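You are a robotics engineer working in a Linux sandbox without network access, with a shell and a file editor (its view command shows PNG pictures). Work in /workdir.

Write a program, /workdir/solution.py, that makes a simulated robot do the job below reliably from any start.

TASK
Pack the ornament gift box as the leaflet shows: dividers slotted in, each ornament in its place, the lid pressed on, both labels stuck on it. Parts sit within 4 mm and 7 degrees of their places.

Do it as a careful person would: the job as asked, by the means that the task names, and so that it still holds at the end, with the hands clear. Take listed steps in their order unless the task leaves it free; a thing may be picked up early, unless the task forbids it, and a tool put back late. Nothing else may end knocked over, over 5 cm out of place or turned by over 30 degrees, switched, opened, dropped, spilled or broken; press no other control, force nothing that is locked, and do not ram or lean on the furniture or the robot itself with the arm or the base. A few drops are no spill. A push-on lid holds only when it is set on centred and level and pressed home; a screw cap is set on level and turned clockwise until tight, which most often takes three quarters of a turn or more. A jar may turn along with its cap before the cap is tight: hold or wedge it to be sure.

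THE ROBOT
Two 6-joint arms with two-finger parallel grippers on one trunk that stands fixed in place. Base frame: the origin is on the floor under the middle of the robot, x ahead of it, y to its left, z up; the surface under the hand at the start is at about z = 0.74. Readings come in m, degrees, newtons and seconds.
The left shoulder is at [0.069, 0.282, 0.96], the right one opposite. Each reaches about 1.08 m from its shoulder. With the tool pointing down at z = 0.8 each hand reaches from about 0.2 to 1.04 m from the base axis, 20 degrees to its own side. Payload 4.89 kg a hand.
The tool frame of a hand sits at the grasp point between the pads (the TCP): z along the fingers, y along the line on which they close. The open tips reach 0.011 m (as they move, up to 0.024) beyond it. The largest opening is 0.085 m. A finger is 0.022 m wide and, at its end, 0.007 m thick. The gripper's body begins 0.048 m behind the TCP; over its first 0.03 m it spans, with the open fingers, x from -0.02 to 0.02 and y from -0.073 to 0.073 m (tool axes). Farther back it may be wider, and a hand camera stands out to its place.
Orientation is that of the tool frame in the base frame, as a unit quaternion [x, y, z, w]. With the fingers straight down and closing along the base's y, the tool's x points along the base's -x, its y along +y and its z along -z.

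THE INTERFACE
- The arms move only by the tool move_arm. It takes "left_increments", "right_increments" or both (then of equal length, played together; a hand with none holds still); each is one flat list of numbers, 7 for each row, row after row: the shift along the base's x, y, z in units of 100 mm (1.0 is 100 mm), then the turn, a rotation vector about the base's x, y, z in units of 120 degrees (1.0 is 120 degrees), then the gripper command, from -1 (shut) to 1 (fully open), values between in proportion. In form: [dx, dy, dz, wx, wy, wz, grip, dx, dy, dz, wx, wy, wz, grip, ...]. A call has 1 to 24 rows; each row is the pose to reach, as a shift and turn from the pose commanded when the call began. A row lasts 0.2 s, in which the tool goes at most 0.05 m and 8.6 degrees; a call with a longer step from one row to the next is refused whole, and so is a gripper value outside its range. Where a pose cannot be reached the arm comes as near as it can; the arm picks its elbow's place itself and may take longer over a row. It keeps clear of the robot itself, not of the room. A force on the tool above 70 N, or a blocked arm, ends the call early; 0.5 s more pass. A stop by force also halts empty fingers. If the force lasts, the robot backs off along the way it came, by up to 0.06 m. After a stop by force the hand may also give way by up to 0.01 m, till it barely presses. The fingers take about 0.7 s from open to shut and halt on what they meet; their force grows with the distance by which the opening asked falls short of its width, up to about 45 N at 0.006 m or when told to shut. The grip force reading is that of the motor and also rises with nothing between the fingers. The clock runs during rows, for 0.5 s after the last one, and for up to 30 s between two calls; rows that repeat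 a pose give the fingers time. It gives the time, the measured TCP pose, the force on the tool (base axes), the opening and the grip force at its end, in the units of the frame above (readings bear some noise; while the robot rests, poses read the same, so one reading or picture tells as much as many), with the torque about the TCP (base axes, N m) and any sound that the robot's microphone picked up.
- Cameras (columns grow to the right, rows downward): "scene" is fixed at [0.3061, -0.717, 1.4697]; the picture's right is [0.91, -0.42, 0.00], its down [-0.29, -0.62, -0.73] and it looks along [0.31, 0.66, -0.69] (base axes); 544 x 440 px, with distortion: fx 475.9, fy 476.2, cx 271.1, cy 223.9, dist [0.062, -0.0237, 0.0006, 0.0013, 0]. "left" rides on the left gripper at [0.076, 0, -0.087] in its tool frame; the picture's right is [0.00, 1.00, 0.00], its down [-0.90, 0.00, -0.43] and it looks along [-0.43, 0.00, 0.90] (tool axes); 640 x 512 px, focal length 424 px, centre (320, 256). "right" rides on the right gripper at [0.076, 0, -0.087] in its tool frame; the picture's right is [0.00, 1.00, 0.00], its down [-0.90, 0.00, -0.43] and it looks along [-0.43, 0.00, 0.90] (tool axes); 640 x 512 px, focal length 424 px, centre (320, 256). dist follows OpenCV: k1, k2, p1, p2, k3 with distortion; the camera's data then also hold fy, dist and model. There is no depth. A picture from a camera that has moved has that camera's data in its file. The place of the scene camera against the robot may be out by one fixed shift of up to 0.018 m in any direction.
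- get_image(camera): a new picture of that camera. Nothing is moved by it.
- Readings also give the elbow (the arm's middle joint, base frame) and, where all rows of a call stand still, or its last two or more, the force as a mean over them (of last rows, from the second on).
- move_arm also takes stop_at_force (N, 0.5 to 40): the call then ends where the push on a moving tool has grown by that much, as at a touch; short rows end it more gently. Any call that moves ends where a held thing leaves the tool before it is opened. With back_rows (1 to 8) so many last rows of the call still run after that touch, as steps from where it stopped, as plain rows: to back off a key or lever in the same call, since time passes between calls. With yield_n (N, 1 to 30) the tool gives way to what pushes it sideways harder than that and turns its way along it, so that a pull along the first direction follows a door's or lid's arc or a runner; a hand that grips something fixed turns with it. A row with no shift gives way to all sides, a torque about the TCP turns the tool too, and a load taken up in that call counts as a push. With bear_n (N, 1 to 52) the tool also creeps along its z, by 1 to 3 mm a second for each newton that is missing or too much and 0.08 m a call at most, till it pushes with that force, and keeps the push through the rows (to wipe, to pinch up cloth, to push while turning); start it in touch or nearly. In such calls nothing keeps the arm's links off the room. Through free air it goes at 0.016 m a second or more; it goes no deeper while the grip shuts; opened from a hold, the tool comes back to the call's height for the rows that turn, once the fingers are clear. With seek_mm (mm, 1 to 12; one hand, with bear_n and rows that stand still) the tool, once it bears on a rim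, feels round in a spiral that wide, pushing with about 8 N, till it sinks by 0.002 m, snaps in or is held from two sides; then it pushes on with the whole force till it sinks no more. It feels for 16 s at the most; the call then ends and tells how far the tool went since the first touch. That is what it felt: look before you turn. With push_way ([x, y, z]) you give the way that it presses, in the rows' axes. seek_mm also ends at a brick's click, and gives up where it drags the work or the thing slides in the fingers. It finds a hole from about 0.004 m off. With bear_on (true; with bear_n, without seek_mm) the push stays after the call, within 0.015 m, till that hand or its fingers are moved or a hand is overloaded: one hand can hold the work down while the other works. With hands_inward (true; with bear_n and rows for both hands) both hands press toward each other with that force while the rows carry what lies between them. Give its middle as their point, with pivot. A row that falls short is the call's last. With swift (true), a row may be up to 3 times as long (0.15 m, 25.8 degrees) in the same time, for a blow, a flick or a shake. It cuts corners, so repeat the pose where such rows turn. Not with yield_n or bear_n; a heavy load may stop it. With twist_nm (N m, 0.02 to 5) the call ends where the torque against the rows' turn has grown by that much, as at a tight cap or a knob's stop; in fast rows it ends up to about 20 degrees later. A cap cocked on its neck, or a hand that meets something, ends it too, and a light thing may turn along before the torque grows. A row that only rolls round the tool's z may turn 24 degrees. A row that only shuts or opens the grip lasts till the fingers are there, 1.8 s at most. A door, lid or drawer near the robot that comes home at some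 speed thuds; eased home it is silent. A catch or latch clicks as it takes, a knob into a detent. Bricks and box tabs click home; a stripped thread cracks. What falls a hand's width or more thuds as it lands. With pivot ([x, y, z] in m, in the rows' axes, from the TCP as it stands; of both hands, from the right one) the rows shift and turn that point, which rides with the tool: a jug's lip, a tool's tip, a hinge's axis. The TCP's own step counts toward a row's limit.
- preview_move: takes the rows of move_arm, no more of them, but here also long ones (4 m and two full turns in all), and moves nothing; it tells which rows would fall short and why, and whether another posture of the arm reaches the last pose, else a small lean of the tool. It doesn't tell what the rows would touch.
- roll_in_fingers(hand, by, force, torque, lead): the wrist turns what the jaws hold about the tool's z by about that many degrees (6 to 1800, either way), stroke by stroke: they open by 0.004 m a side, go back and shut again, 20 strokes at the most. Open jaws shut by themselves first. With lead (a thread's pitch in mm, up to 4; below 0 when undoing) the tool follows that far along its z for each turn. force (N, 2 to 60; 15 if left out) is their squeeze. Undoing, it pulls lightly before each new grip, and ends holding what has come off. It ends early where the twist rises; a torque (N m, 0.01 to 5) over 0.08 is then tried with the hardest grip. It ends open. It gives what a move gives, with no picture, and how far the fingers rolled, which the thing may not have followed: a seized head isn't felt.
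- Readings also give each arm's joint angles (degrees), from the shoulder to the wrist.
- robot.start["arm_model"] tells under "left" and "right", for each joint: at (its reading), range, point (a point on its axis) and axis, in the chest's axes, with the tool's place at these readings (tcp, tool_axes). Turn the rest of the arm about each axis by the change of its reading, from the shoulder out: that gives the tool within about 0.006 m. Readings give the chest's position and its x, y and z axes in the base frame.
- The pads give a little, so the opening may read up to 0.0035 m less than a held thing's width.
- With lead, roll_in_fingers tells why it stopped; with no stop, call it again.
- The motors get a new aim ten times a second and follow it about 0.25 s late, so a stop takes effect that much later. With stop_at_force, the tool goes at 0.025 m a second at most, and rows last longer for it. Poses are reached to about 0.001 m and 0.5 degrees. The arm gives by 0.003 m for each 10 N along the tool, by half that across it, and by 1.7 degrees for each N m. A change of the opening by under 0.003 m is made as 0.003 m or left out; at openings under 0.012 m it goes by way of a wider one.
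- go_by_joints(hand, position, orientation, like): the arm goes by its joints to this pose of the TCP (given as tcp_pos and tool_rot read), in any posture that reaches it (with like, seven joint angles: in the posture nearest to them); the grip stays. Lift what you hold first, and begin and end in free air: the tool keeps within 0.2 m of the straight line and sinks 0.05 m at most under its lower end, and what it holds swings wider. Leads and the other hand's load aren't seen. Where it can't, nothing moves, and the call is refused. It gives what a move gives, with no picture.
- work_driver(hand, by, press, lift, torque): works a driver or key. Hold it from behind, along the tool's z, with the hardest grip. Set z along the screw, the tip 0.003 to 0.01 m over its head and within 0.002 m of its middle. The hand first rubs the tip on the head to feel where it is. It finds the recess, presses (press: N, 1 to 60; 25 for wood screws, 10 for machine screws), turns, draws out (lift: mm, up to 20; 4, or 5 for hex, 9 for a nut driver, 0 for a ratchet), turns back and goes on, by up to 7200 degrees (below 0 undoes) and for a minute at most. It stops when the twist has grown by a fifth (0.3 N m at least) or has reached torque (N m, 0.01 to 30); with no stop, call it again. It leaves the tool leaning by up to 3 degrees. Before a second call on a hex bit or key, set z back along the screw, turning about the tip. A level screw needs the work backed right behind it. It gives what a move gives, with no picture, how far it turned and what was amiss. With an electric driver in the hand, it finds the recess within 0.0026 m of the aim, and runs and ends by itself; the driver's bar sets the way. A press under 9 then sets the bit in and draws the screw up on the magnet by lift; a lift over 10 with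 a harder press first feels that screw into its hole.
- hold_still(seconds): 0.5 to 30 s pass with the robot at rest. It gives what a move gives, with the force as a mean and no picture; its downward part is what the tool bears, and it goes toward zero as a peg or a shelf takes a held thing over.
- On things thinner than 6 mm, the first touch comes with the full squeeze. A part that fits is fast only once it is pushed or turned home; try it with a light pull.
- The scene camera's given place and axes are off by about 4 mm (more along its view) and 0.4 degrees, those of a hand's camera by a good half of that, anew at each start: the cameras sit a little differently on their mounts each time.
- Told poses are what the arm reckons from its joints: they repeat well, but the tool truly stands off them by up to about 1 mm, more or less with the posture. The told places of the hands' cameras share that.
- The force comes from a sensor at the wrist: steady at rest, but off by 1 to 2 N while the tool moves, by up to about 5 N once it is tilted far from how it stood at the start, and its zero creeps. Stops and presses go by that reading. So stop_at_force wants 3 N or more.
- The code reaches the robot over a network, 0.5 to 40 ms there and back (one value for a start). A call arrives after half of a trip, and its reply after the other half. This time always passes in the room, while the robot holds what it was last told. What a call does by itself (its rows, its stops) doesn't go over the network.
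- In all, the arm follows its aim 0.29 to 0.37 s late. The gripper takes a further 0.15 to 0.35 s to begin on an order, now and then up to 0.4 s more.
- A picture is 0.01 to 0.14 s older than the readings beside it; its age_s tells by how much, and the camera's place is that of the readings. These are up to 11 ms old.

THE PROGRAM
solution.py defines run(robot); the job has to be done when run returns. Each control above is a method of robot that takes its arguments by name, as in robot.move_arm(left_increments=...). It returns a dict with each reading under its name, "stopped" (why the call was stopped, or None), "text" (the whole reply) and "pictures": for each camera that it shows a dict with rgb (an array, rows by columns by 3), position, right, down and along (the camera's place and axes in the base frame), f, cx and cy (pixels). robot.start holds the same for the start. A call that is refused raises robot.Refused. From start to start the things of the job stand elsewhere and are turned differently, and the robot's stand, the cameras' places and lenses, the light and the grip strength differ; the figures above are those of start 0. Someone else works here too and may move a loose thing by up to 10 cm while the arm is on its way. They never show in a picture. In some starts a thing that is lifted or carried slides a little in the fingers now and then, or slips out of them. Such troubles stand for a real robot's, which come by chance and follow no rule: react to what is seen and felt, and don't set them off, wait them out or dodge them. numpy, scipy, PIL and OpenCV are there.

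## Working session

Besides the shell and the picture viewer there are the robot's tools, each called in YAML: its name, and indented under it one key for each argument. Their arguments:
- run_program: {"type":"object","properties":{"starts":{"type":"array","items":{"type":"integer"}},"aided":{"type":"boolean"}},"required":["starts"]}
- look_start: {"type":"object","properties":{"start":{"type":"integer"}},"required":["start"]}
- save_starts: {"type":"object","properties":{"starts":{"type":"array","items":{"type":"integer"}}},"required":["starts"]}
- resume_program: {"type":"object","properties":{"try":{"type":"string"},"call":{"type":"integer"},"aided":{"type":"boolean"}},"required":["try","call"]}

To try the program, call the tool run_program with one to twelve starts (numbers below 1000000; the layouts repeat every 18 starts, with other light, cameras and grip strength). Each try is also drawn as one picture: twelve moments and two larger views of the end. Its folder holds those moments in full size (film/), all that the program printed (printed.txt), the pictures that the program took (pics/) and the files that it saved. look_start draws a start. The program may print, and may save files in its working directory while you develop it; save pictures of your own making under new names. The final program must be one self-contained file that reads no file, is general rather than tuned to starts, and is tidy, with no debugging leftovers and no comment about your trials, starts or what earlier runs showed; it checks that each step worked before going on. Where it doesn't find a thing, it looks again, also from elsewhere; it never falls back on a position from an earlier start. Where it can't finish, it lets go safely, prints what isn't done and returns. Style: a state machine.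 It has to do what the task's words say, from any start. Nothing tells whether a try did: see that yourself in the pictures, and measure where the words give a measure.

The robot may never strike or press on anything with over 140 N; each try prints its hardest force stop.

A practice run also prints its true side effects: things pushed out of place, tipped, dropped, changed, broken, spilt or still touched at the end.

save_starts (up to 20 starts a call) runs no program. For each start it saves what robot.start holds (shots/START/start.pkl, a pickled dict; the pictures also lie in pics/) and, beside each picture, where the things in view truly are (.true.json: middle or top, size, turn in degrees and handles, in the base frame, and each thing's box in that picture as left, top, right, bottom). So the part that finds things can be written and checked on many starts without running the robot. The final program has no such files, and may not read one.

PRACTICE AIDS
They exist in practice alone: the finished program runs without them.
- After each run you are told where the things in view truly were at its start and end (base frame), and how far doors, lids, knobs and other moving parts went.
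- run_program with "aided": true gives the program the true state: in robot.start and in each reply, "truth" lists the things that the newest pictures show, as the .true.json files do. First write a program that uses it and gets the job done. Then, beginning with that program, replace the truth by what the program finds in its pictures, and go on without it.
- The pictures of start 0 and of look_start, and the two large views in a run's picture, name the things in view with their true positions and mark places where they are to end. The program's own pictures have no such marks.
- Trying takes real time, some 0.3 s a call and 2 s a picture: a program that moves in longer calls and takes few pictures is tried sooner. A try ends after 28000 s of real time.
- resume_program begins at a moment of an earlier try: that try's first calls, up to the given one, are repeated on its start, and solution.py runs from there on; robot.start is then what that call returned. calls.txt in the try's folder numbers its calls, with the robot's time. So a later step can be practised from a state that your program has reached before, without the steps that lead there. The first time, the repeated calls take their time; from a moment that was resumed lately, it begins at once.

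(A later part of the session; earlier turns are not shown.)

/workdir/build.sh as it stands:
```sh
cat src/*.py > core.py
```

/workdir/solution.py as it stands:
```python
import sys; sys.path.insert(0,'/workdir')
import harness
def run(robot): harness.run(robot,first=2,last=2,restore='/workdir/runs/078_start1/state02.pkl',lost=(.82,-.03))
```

```bash
cd /workdir && ls && wc -l src/*.py && cat sol.sh
```

```text
__pycache__
base_lib.py
build.sh
core.py
dev.py
ds.py
e1.py
ed.py
geo.py
harness.py
layouts.txt
lg.py
mont.py
mounts.pkl
mv.py
off.py
pics
runs
shots
sm.py
sol.sh
solution.py
src
start0
t_b.py
t_bd.py
t_berry.py
t_bh.py
t_bow.py
t_bp.py
t_cal.py
t_cal2.py
t_cal3.py
t_cap.py
t_cap2.py
t_col.py
t_crop.py
t_crop2.py
t_disp.py
t_disp2.py
t_disp3.py
t_disp4.py
t_fall.py
t_fall2.py
t_fall3.py
t_fall4.py
t_far.py
t_fc.py
t_film.py
t_film2.py
t_film3.py
t_film4.py
t_film5.py
t_film6.py
t_fit.py
t_fix.py
t_hand.py
t_ho.py
t_hold.py
t_lab.py
t_lay.py
t_lid.py
t_lid2.py
t_lid3.py
t_lid4.py
t_lid5.py
t_lid6.py
t_lm.py
t_m1.py
t_mr.py
t_near.py
t_on.py
t_orn.py
t_roll.py
t_roll2.py
t_roll3.py
t_spot.py
t_st.py
t_stub.py
t_stub2.py
t_surv.py
t_tr.py
t_tray.py
tmp
tools_m.py
tr.py
viz.py
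vr.py
vw.py
vz.py
    97 src/10_geometry.py
    93 src/20_view.py
   182 src/25_outline.py
   111 src/26_fixtures.py
   207 src/27_ornaments.py
   107 src/28_fallen.py
   269 src/30_arm.py
   259 src/40_bench.py
   223 src/50_steps.py
   284 src/52_divider.py
   354 src/55_ornament.py
   414 src/60_lid.py
    56 src/70_run.py
  2656 total
#!/bin/sh
# sol.sh 'args'
sh /workdir/build.sh
printf "import sys; sys.path.insert(0,'/workdir')\nimport harness\ndef run(robot): harness.run(robot,$1)\n" > /workdir/solution.py
```

```bash
cd /workdir && cat src/50_steps.py src/52_divider.py
```

```text
# ------------------------------------------------------------------ the steps of the job

class State(Enum):
    FIND = "find"           # measure the part from close by
    SEARCH = "search"       # look over the whole table again
    PICK = "pick"
    MAKE_ROOM = "make_room"  # drag it to where the fingers can get round it
    SET_ASIDE = "set_aside"  # put it down where it can be taken in a better way
    HAND_OVER = "hand_over"
    PLACE = "place"
    CHECK = "check"
    CORRECT = "correct"
    RECOVER = "recover"
    WAIT = "wait"           # for an earlier step, which has to be done again
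    DONE = "done"


@dataclass
class Move:
    """How a part is to be taken and held; with `aside`, it goes there instead of to its place."""
    arm: Arm
    pick: Pose
    opening: float
    hold: Hold
    aside: Frame = None
    turn: float = 0.0       # of a part that fits both ways round


class Step:
    """One step of the leaflet. Each state is a method that returns the next state."""
    vital = True            # the later steps make no sense without it

    def __init__(self, bench, name):
        self.bench, self.name = bench, name
        self.move = None
        self.over = False
        self.flaw = None    # what is amiss with it although it is over
        self.visits = Counter()

    def search(self):
        self.bench.survey()
        for view in self.bench.views:
            self.bench.note(view)
        return State.FIND

    def recover(self):
        arm = self.bench.arm
        if arm.pose.pos[2] < CRUISE - 0.03:
            arm.follow(arm.pose.backed(0.05), step=0.015)
        if arm.load is not None and arm.holds:
            return State.PLACE
        arm.load = None
        return State.CHECK

    def judge(self, distance, angle):
        """Notes it if the part is too far from its place, in millimetres or degrees."""
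        if distance > 4 or abs(angle) > 7:
            self.flaw = f"it seems to be {distance:.0f} mm and {abs(angle):.0f} degrees off its place"

    def let_go(self):
        """Puts down whatever is still held, on a bare part of the table."""
        bench = self.bench
        arm = next((arm for arm in bench.arms.values() if arm.load is not None and arm.holds), None)
        if arm is None:
            return
        hold = Hold.of(Frame(arm.pose.pos, 0.0), arm.pose)
        blocks = np.vstack([bench.room(arm), bench.clutter()[1:]])
        for spot, yaw in itertools.product(bench.free_spots(), sorted(span(180, 30), key=abs)):
            low = hold.pose(arm, Frame(spot + 0.026 * UP, yaw))
            if bench.is_free(arm, [low], arm.opening + 0.01, blocks) and self.can_go(arm, low.at_height(CRUISE)):
                bench.travel(arm, low.at_height(CRUISE))
                arm.touch(low, 4)
                arm.grip(arm.opening + 0.01)
                arm.go(arm.pose.backed(0.05), step=0.012)
                return
        raise Trouble("there is no room to put it down")

    def grasp_gap(self, arm, pick, opening, width, blocks):
        """How freely a hand can come down to a pick and close there."""
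        return min(clearance(blocks, arm.spheres(pose, fingers)) for pose, fingers in (
            (pick, opening), (pick, width), (pick.backed(0.02), opening), (pick.backed(0.05), OPEN)))

    def can_go(self, arm, *goals):
        """Whether an arm can go to these poses one after the other."""
        path = [arm.pose]
        for goal in goals:
            way = self.bench.route(arm, goal, self.bench.room(arm), path[-1])
            if way is None:
                return False
            path += way
        return True

    def hover(self):
        """Takes the open hand to just over the pick, and a picture from there."""
        self.bench.travel(self.move.arm, self.move.pick.backed(0.05), opening=OPEN, rest=2)
        return self.move.arm.look()

    def come_down(self):
        """Goes on from `hover` to the pick."""
        arm, pick = self.move.arm, self.move.pick
        arm.grip(self.move.opening)
        arm.go(pick.backed(0.035), rest=0)
        if arm.touch(pick, 6) and length(arm.pose.pos - pick.pos) > 0.0045:
            raise Trouble("the fingers met something on the way down")

    def take(self, squeeze, widths, points, radius):
        """Grips the part, which has spheres of that radius round its points."""
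        arm = self.move.arm
        arm.squeeze(squeeze, self.move.pick)
        if not arm.holds and squeeze - 0.003 > widths[0]:
            arm.squeeze(squeeze - 0.0032, self.move.pick)
        if not (arm.holds and widths[0] < arm.opening < widths[1]):
            found = arm.opening
            arm.grip(self.move.opening)
            raise Trouble(f"the fingers closed to {found / MM:.1f} mm")
        arm.load = self.move.hold.load(points, radius)

    def lift(self):
        self.move.arm.go(self.move.pick.backed(0.06), step=0.012, rest=0)

    def show_tray(self, pose, **options):
        """Carries the part to a pose over the tray and measures the tray from there."""
        arm = self.move.arm
        self.bench.travel(arm, pose, rest=2, **options)
        if not arm.holds:
            raise Trouble("it has slipped out of the fingers")
        view = arm.look()
        if not self.bench.track_tray(view):
            arm.go(pose.shifted(-0.05 * heading(pose.yaw)), rest=2)
            behind = arm.look()
            arm.go(pose)
            if not self.bench.track_tray(view, behind):
                self.bench.refind_tray(arm)
                raise Trouble("the tray was not where it had been")
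        return view

    def roomy_shifts(self, body, spine, blocks, reach):
        """Level shifts of a thing, given as points, that leave more room round some point of its spine; the best first."""
        blocks = blocks[blocks[:, 2] + blocks[:, 14] + blocks[:, 15] > body[:, 2].min() + 0.003]
        body = np.c_[body, np.zeros(len(body))]

        def room(shift):
            return min(0.055, max(clearance(blocks, np.r_[point + shift, 0.0][None]) for point in spine))

        least, shifts = min(clearance(blocks, body), 0.0) - 0.0015, []
        for way in bearing(spine[-1] - spine[0]) + np.arange(0, 360, 15):
            for distance in np.arange(0.004, reach, 0.004):
                shift = distance * heading(way)
                if clearance(blocks, body + np.r_[shift, 0.0]) < least:
                    break
                shifts.append((room(shift) - 0.1 * distance, shift))
        return [shift for gain, shift in sorted(shifts, key=lambda s: -s[0]) if gain > room(0.0)]

    def drag(self, touches, stroke, but=None):
        """Sets the shut finger tips on a thing, at the first of these points and yaws where that can be done, and
        draws them sideways so that it slides or rolls along. False if no arm can."""
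        bench = self.bench
        for arm in bench.nearer_first(touches[0][0]):
            blocks = np.vstack([bench.room(arm), bench.clutter(but)[1:]])
            for lean, (point, yaw), twist in itertools.product((0, 20), touches, (0, 180)):
                start = arm.unwound(tips_at(point, yaw + twist, lean * heading(arm.outward(point))))
                path = [start.raised(0.003).shifted(share * stroke) for share in np.linspace(0, 1, 8)]
                if bench.is_free(arm, path + [path[0].raised(0.02)], 0.0, blocks) and self.can_go(arm, start.raised(0.025)):
                    bench.travel(arm, start.raised(0.025), opening=0.0, rest=3)
                    arm.touch(start.raised(-0.006), 3, step=0.002)
                    arm.wipe(stroke, 4)
                    return True
        return False

    def feel_top(self, arm, point, yaw, force):
        """Presses on a point with shut fingers: how much higher than expected it was found."""
        pose = arm.unwound(tips_at(point, yaw))
        self.bench.travel(arm, pose.raised(0.025), opening=0.0, rest=3)
        met = arm.touch(pose.raised(-0.009), force)
        height = arm.actual.pos[2] - pose.pos[2] if met else -np.inf
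        arm.go(pose.raised(0.025), rest=0)
        return height


class Survey(Step):
    """Finds what stands on the table, and each hand camera's error on its mount."""

    def __init__(self, bench):
        super().__init__(bench, "looking over the table")
        self.views = []

    def find(self):
        bench = self.bench
        bench.survey()
        self.views += bench.views
        tray_score, tray = find_tray(self.views)
        leaflet_score, leaflet = find_leaflet(self.views)
        dispenser_score, dispenser = find_dispenser(self.views)
        rack_score, rack = find_rack(self.views, RACK, tray) if tray else (0.0, None)
        if tray_score < 0.25 or min(leaflet_score, dispenser_score, rack_score) < 0.11:
            return State.FIND
        bench.tray, bench.leaflet, bench.dispenser, bench.rack = tray, leaflet, dispenser, rack
        bench.left_wall = find_left_wall(self.views)
        for view in bench.views:
            bench.note(view)
        return State.CHECK

    def check(self):
        bench = self.bench
        for arm in bench.arms.values():
            views = []
            for side, height in ((-80, 0.19), (-80, 0.06), (80, 0.06), (80, 0.19)):
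                yaw = arm.outward(bench.tray.pos) + side
                bench.travel(arm, Pose(bench.tray.pos + height * UP - 0.03 * heading(yaw), yaw), opening=OPEN, rest=2)
                views.append(arm.look())
            shares, frames = zip(*(fit_at_any_depth(view, TRAY_FINE, bench.tray) for view in views))
            mount, frame, error = calibrate(views, TRAY_FINE, frames)
            if min(shares) < 0.55 or error > 0.5 or length(mount[:3]) > 15:
                bench.refind_tray(arm)
                return State.CHECK
            arm.mount, bench.tray = mount, frame
        Lid(bench).measure()
        return State.DONE

    def recover(self):
        return State.FIND


class Divider(Step):
    """Takes a divider from the rack, or from where it has fallen, and slots it into the tray."""

    def __init__(self, bench, name, slot, x, crossing=None):
        super().__init__(bench, name)
        self.crossing = crossing            # the step of the divider that this one is slotted over
        self.slot, self.half = slot, slot[0]
        self.place_in_tray = (x, 0.0, DIVIDER_HEIGHT, 90.0 if x else 0.0)
        self.outline = Outline(divider_edges(self.half), 0.004)
        self.spine = corners(span(self.half, self.half / 4), (0,), (-DIVIDER_HEIGHT / 2,))
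        self.frame = None
        self.left_at = None     # where it was when the fingers last had it
        self.next_move = None   # of the other hand, if this one cannot slot it in as it holds it
        self.may_have_turned = False        # in the fingers, by meeting something

    # ---- finding it

    def measure(self, view, near, reach):
        """Its frame as it stands in the rack."""
        _, frame = home_in([view], self.outline, near, reach, 3.0)
        share, frame = fit_outline([view], self.outline, frame)
        return frame if share > 0.45 else None

    def pick_out(self, views, last):
        """Its score and frame, wherever it lies."""
        return find_card([without(view, self.bench.known_lines()) for view in views], self.half, last)

    def find(self):
        bench = self.bench
        if self.slot not in bench.racked:
            return self.find_fallen()
        expected = Frame(bench.rack.place((0.0, self.slot[1], 0.0)), bench.rack.yaw)
        view = bench.look_at(expected.pos, 0.26, slant=15)
        bench.note(view)
        self.frame = self.measure(view, expected, 0.012)
        if self.frame is None and self.visits[State.SEARCH]:
            self.frame = expected
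            self.leave_rack(expected.pos)
            return State.FIND
        if self.frame is None:
            return State.SEARCH
        bench.rack = Frame(self.frame.place((0.0, -self.slot[1], 0.0)), self.frame.yaw)
        return State.PICK

    def leave_rack(self, point):
        self.bench.racked, self.left_at = [slot for slot in self.bench.racked if slot is not self.slot], point

    def find_fallen(self):
        bench = self.bench
        for last in [self.frame] + [Frame(self.left_at, 0.0)] * bool(length(flat(self.left_at - self.frame.pos)) > 0.08):
            views = bench.look_round(at_height(last.pos, TABLE + 0.02), 20 * self.visits[State.FIND])
            bench.track_tray(*views, reach=0.02)
            if bench.racked:
                share, rack = home_in(views, rack_outline(bench.racked), bench.rack, 0.012, 6.0)
                bench.rack = rack if share > 0.2 else bench.rack
            for view in views:
                bench.note(view)
            score, frame = self.pick_out(views, last)
            if score > 0.52:
                break
        else:
            return State.SEARCH
        self.frame = frame
        off_place = bench.in_tray(self.place_in_tray).local(frame.place(corners((-self.half, self.half), (0,), (0,))))
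        return State.CHECK if np.abs(off_place[:, 1:]).max() < 0.003 else State.PICK

    def search(self):
        bench = self.bench
        super().search()
        score, frame = find_rack(bench.views, bench.racked, bench.tray)
        if score > 0.13:
            bench.rack = frame
        if self.slot not in bench.racked:
            self.frame = self.pick_out(bench.views, self.frame)[1]
        return State.FIND

    # ---- choosing a grip

    @staticmethod
    def holding(offset, twist, lean, width=0.0):
        return Hold(tips_at((offset, 0.0, -0.018 + abs(lean) * 0.00012), twist, (lean, 0.0, 0.0), width))

    def insertions(self, arm):
        """The ways in which an arm can slot it in, the best first: cost, hold, turn and the pose over the tray."""
        goal, room, ways = self.bench.in_tray(self.place_in_tray), self.bench.room(arm), []
        offsets = (0.022, -0.022, 0.045, -0.045) if self.place_in_tray[0] else (0.0, 0.03, -0.03)
        for lean, offset, twist, turned in itertools.product((0, 15, -15, 30, -30, 42, -42, 52, -52), offsets,
                                                             (0, 180), (0, 180)):
            hold = self.holding(offset, twist, lean)
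            put = hold.pose(arm, goal.moved((0, 0, turned)))
            if (abs(offset - 0.05 * np.tan(np.radians(lean))) < self.half + 0.01
                    and self.bench.is_free(arm, [put, put.raised(0.06)], 0.0, room)):
                cost = 100 * abs(lean) + 3000 * abs(offset) + abs(put.yaw - arm.outward(put.pos))
                ways.append((cost, hold, turned, put.raised(0.06)))
        return sorted(ways, key=lambda way: way[0])

    def plan_direct(self):
        """A pinch of its faces; if it lies aslant, closing the fingers may set it straighter."""
        bench, moves = self.bench, []
        for rank, arm in enumerate(bench.nearer_first(self.frame.pos)):
            blocks = np.vstack([bench.room(arm), bench.clutter(but=self.slot)])
            righting = [-np.sign(self.frame.roll) * skew for skew in (0, 12, 24) if skew <= abs(self.frame.roll)]
            for (cost, hold, turned, over), skew in itertools.product(self.insertions(arm), righting):
                pick, opening = hold.pose(arm, rolled(self.frame, skew)), 0.018 + 0.0006 * abs(skew)
                if (length(pick.lean) < 58 and self.grasp_gap(arm, pick, opening, 0.0, blocks) >= 0
                        and bench.is_free(arm, [pick.backed(0.06)], 0.0, blocks)):
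                    cost += 700 * rank + abs(pick.yaw - arm.outward(pick.pos)) + 150 * abs(skew)
                    moves.append((cost, len(moves), Move(arm, pick, opening, hold, turn=turned), over))
        return next((move for _, _, move, over in sorted(moves) if self.can_go(move.arm, move.pick.backed(0.05), over)), None)

    def plan_handover(self):
        """Any grip, on its faces or across its width, and the move with which the other hand takes over."""
        bench = self.bench
        arms = [(arm, np.vstack([bench.room(arm), bench.clutter()]), self.insertions(arm.partner)[:24])
                for arm in bench.nearer_first(self.frame.pos)]
        offsets = sorted(span(self.half - 0.015, 0.015), key=lambda offset: abs(abs(offset) - 0.04))
        for skew, lean, offset, side, twist, (arm, blocks, ways) in itertools.product(
                (0, 12, -12), (0, 20, -20), offsets, (90, -90, 180, 0), (0, 180), arms):
            width = DIVIDER_HEIGHT if side % 180 else 0.0
            hold, opening = self.holding(offset, twist, lean, width), 0.045 if width else 0.024
            pick = hold.pose(arm, rolled(self.frame, side + skew))
            if (length(pick.lean) < 50 and self.grasp_gap(arm, pick.backed(0.003), opening, width, blocks) >= 0
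                    and self.can_go(arm, pick.backed(0.05))):
                for meeting, taking in self.meetings(arm, hold, side, offset, ways):
                    if self.can_go(arm, pick.backed(0.05), hold.pose(arm, rolled(meeting, side))):
                        return Move(arm, pick, opening, hold, rolled(meeting, side)), taking
        return None, None

    def meetings(self, arm, hold, side, offset, ways):
        """Frames in the air at which the other hand can pinch it, each with that hand's move."""
        bench, other = self.bench, arm.partner
        blocks = np.vstack([bench.room(arm), bench.clutter()])
        for x, yaw, roll in itertools.product((0.52, 0.62), (0, 180, 30, 210, -30, 150), (-side / 2, side / 2)):
            meeting = Frame(np.array([x, 0.0, CRUISE + abs(side) * 0.0003]), yaw, roll=roll)
            giving = hold.pose(arm, rolled(meeting, side))
            if length(giving.lean) > 20 + abs(side) / 2 or not bench.is_free(arm, [giving, giving.backed(0.06)], 0.05, blocks):
                continue
            room = np.vstack([bench.room(other, giving), bench.clutter()])
            with_card = np.vstack([room] + [block(WORLD, point, (0, 0, 0), 0.022) for point in meeting.place(self.spine)])
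            for _, pinch, turned, _ in ways:
                pick = pinch.pose(other, meeting)
                apart = abs(pinch.tool.pos[0] + 0.024 * pinch.tool.axes[0, 2] - offset)
                if (apart > 0.04 and self.grasp_gap(other, pick, 0.03, 0.0, room) > 0.01
                        and bench.route(other, pick.backed(0.05), with_card, other.park)):
                    yield meeting, Move(other, pick, 0.03, pinch, turn=turned)

    # ---- moving it

    def pick(self):
        bench, direct = self.bench, self.plan_direct()
        self.move, self.next_move = (direct, None) if direct else self.plan_handover()
        if self.move is None:
            return State.MAKE_ROOM
        move, view = self.move, self.hover()
        if self.slot in bench.racked:
            frame = self.measure(view, self.frame, 0.004)
            if frame is None:
                return State.FIND
            move.pick = move.hold.pose(move.arm, frame)
        elif card_outline(self.half, 0.004).shows([view], self.frame, 0.002) < 0.3:
            return State.FIND
        self.come_down()
        if move.opening > DIVIDER_HEIGHT:
            frame = move.hold.frame(move.pick)
            move.arm.touch(move.pick.backed(-0.008), 4, step=0.002)
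            move.pick = move.arm.pose.backed(0.0004)
            move.arm.go(move.pick)
            move.hold = Hold.of(frame, move.pick)
        self.close()
        self.leave_rack(move.pick.pos)
        self.lift()
        return State.HAND_OVER if self.next_move else State.PLACE

    def make_room(self):
        frame = self.frame
        body = frame.place(corners(span(self.half, 0.006), (0,), np.linspace(-DIVIDER_HEIGHT, 0, 9)))
        spine = frame.place(self.spine[1:-1])
        shifts = [] if self.slot in self.bench.racked else self.roomy_shifts(body, spine, self.bench.clutter(), 0.13)
        for shift in shifts[:60:3]:
            ahead = frame.place(self.spine[4]) + 0.3 * self.half * shift / length(shift)
            points = [point + side * heading(frame.yaw + 90) for side in (0.0, 0.006, -0.006)
                      for point in sorted(spine, key=lambda point: length(point - ahead))]
            under = [body[np.linalg.norm((body - point)[:, :2], axis=1) < 0.009, 2].max() for point in points]
            if self.drag([(at_height(point, z + 0.0015), frame.yaw) for point, z in zip(points, under)], shift):
                self.frame = replace(frame, pos=frame.pos + shift)
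                return State.FIND
        raise Trouble("no arm can take it")

    def close(self):
        squeeze, widths = (0.0342, (0.035, 0.039)) if self.move.opening > DIVIDER_HEIGHT else (0.0, (0.0005, 0.006))
        self.take(squeeze, widths, self.spine, 0.022)
        self.may_have_turned = False

    def hand_over(self):
        bench, giving, taking = self.bench, self.move, self.next_move
        self.may_have_turned = True
        bench.travel(giving.arm, giving.hold.pose(giving.arm, giving.aside))
        if not giving.arm.holds:
            raise Trouble("it has slipped out of the fingers")
        bench.travel(taking.arm, taking.pick.backed(0.05), giving.arm.pose, opening=taking.opening)
        self.move = taking
        try:
            self.come_down()
            self.close()
        except Trouble:
            self.move, bench.arm = giving, giving.arm
            taking.arm.follow(taking.pick.backed(0.06), step=0.012)
            raise
        self.next_move = None
        giving.arm.grip(giving.opening + 0.01)
        giving.arm.go(giving.arm.pose.backed(0.06), step=0.012)
        return State.PLACE

    def set_aside(self):
        """Stands it on the table, to be measured and taken anew. Drawn out, it may have lifted the one it crosses."""
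        self.let_go()
        self.left_at = self.move.arm.pose.pos
        self.frame = Frame(self.left_at, 0.0)
        if self.crossing is None or self.crossing.stands():
            return State.FIND
        self.bench.slotted.remove((self.crossing.half, self.crossing.place_in_tray))
        self.crossing.over = False
        return State.WAIT

    def place(self):
        bench, move, arm = self.bench, self.move, self.move.arm

        def pose(along, bottom, tilt=0.0, across=0.0):
            goal = bench.in_tray(self.place_in_tray).moved((0, 0, move.turn))
            return move.hold.pose(arm, Frame(at_height(goal.place((along, across, 0)), bottom + DIVIDER_HEIGHT), goal.yaw, tilt))

        self.show_tray(pose(0.0, RIM + 0.03))
        self.may_have_turned = True
        tilt = np.degrees(0.006 / self.half)
        arm.go(pose(-0.005, RIM + 0.014, tilt), step=0.02)
        free = arm.force[2]
        for entry in (pose(-0.005, RIM + 0.002, tilt), pose(0.0022, RIM + 0.002, tilt),
                      pose(0.0022, RIM - 0.004), pose(0.0012, RIM - 0.008)):
            if arm.touch(entry, 6) or arm.force[2] > free + 1.5:
                raise Trouble("it caught on the way in")
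        for across in MM * np.array([0, 1, -1, 2, -2]):
            if across:
                arm.go(pose(0.0012, 0.0, across=across).at_height(arm.pose.pos[2] + 0.004), step=0.002)
            arm.touch(pose(0.0012, FLOOR - 0.003, across=across), 12)
            short = arm.actual.pos[2] - pose(0.0, FLOOR).pos[2]
            if short < 0.004:
                break
        if short > 0.011:
            raise Trouble("it did not go all the way down")
        arm.grip(0.012)
        arm.go(arm.pose.backed(0.04), step=0.015, rest=0)
        return State.CHECK

    def stands(self):
        """Whether its top edge is felt where it belongs."""
        bench = self.bench
        bench.measure_tray(bench.arm)
        self.frame, self.left_at, arm = bench.in_tray(self.place_in_tray), bench.tray.pos, bench.arm
        yaw = arm.outward(self.frame.pos) + wrap(self.frame.yaw - arm.outward(self.frame.pos), 180)
        return all(-0.004 < self.feel_top(arm, self.frame.place((x, 0.0, 0.0)), yaw, 6) < 0.003 for x in (-0.035, 0.035))

    def check(self):
        if not self.stands():
            return State.FIND
        self.bench.slotted.append((self.half, self.place_in_tray))
        return State.DONE

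    def recover(self):
        arm = self.move.arm if self.move and self.move.arm.load is not None else self.bench.arm
        if arm.load is not None:
            self.frame = self.move.hold.frame(arm.actual)
            self.left_at = self.frame.pos
        carried = arm.load is not None and arm.holds
        if arm.pose.pos[2] < CRUISE - 0.03:
            arm.follow(arm.pose.raised(0.05) if carried else arm.pose.backed(0.05), step=0.015)
        self.bench.arm = arm
        if not carried:
            arm.load = None
            return State.FIND
        if self.may_have_turned:
            return State.SET_ASIDE
        return State.HAND_OVER if self.next_move else State.PLACE
```

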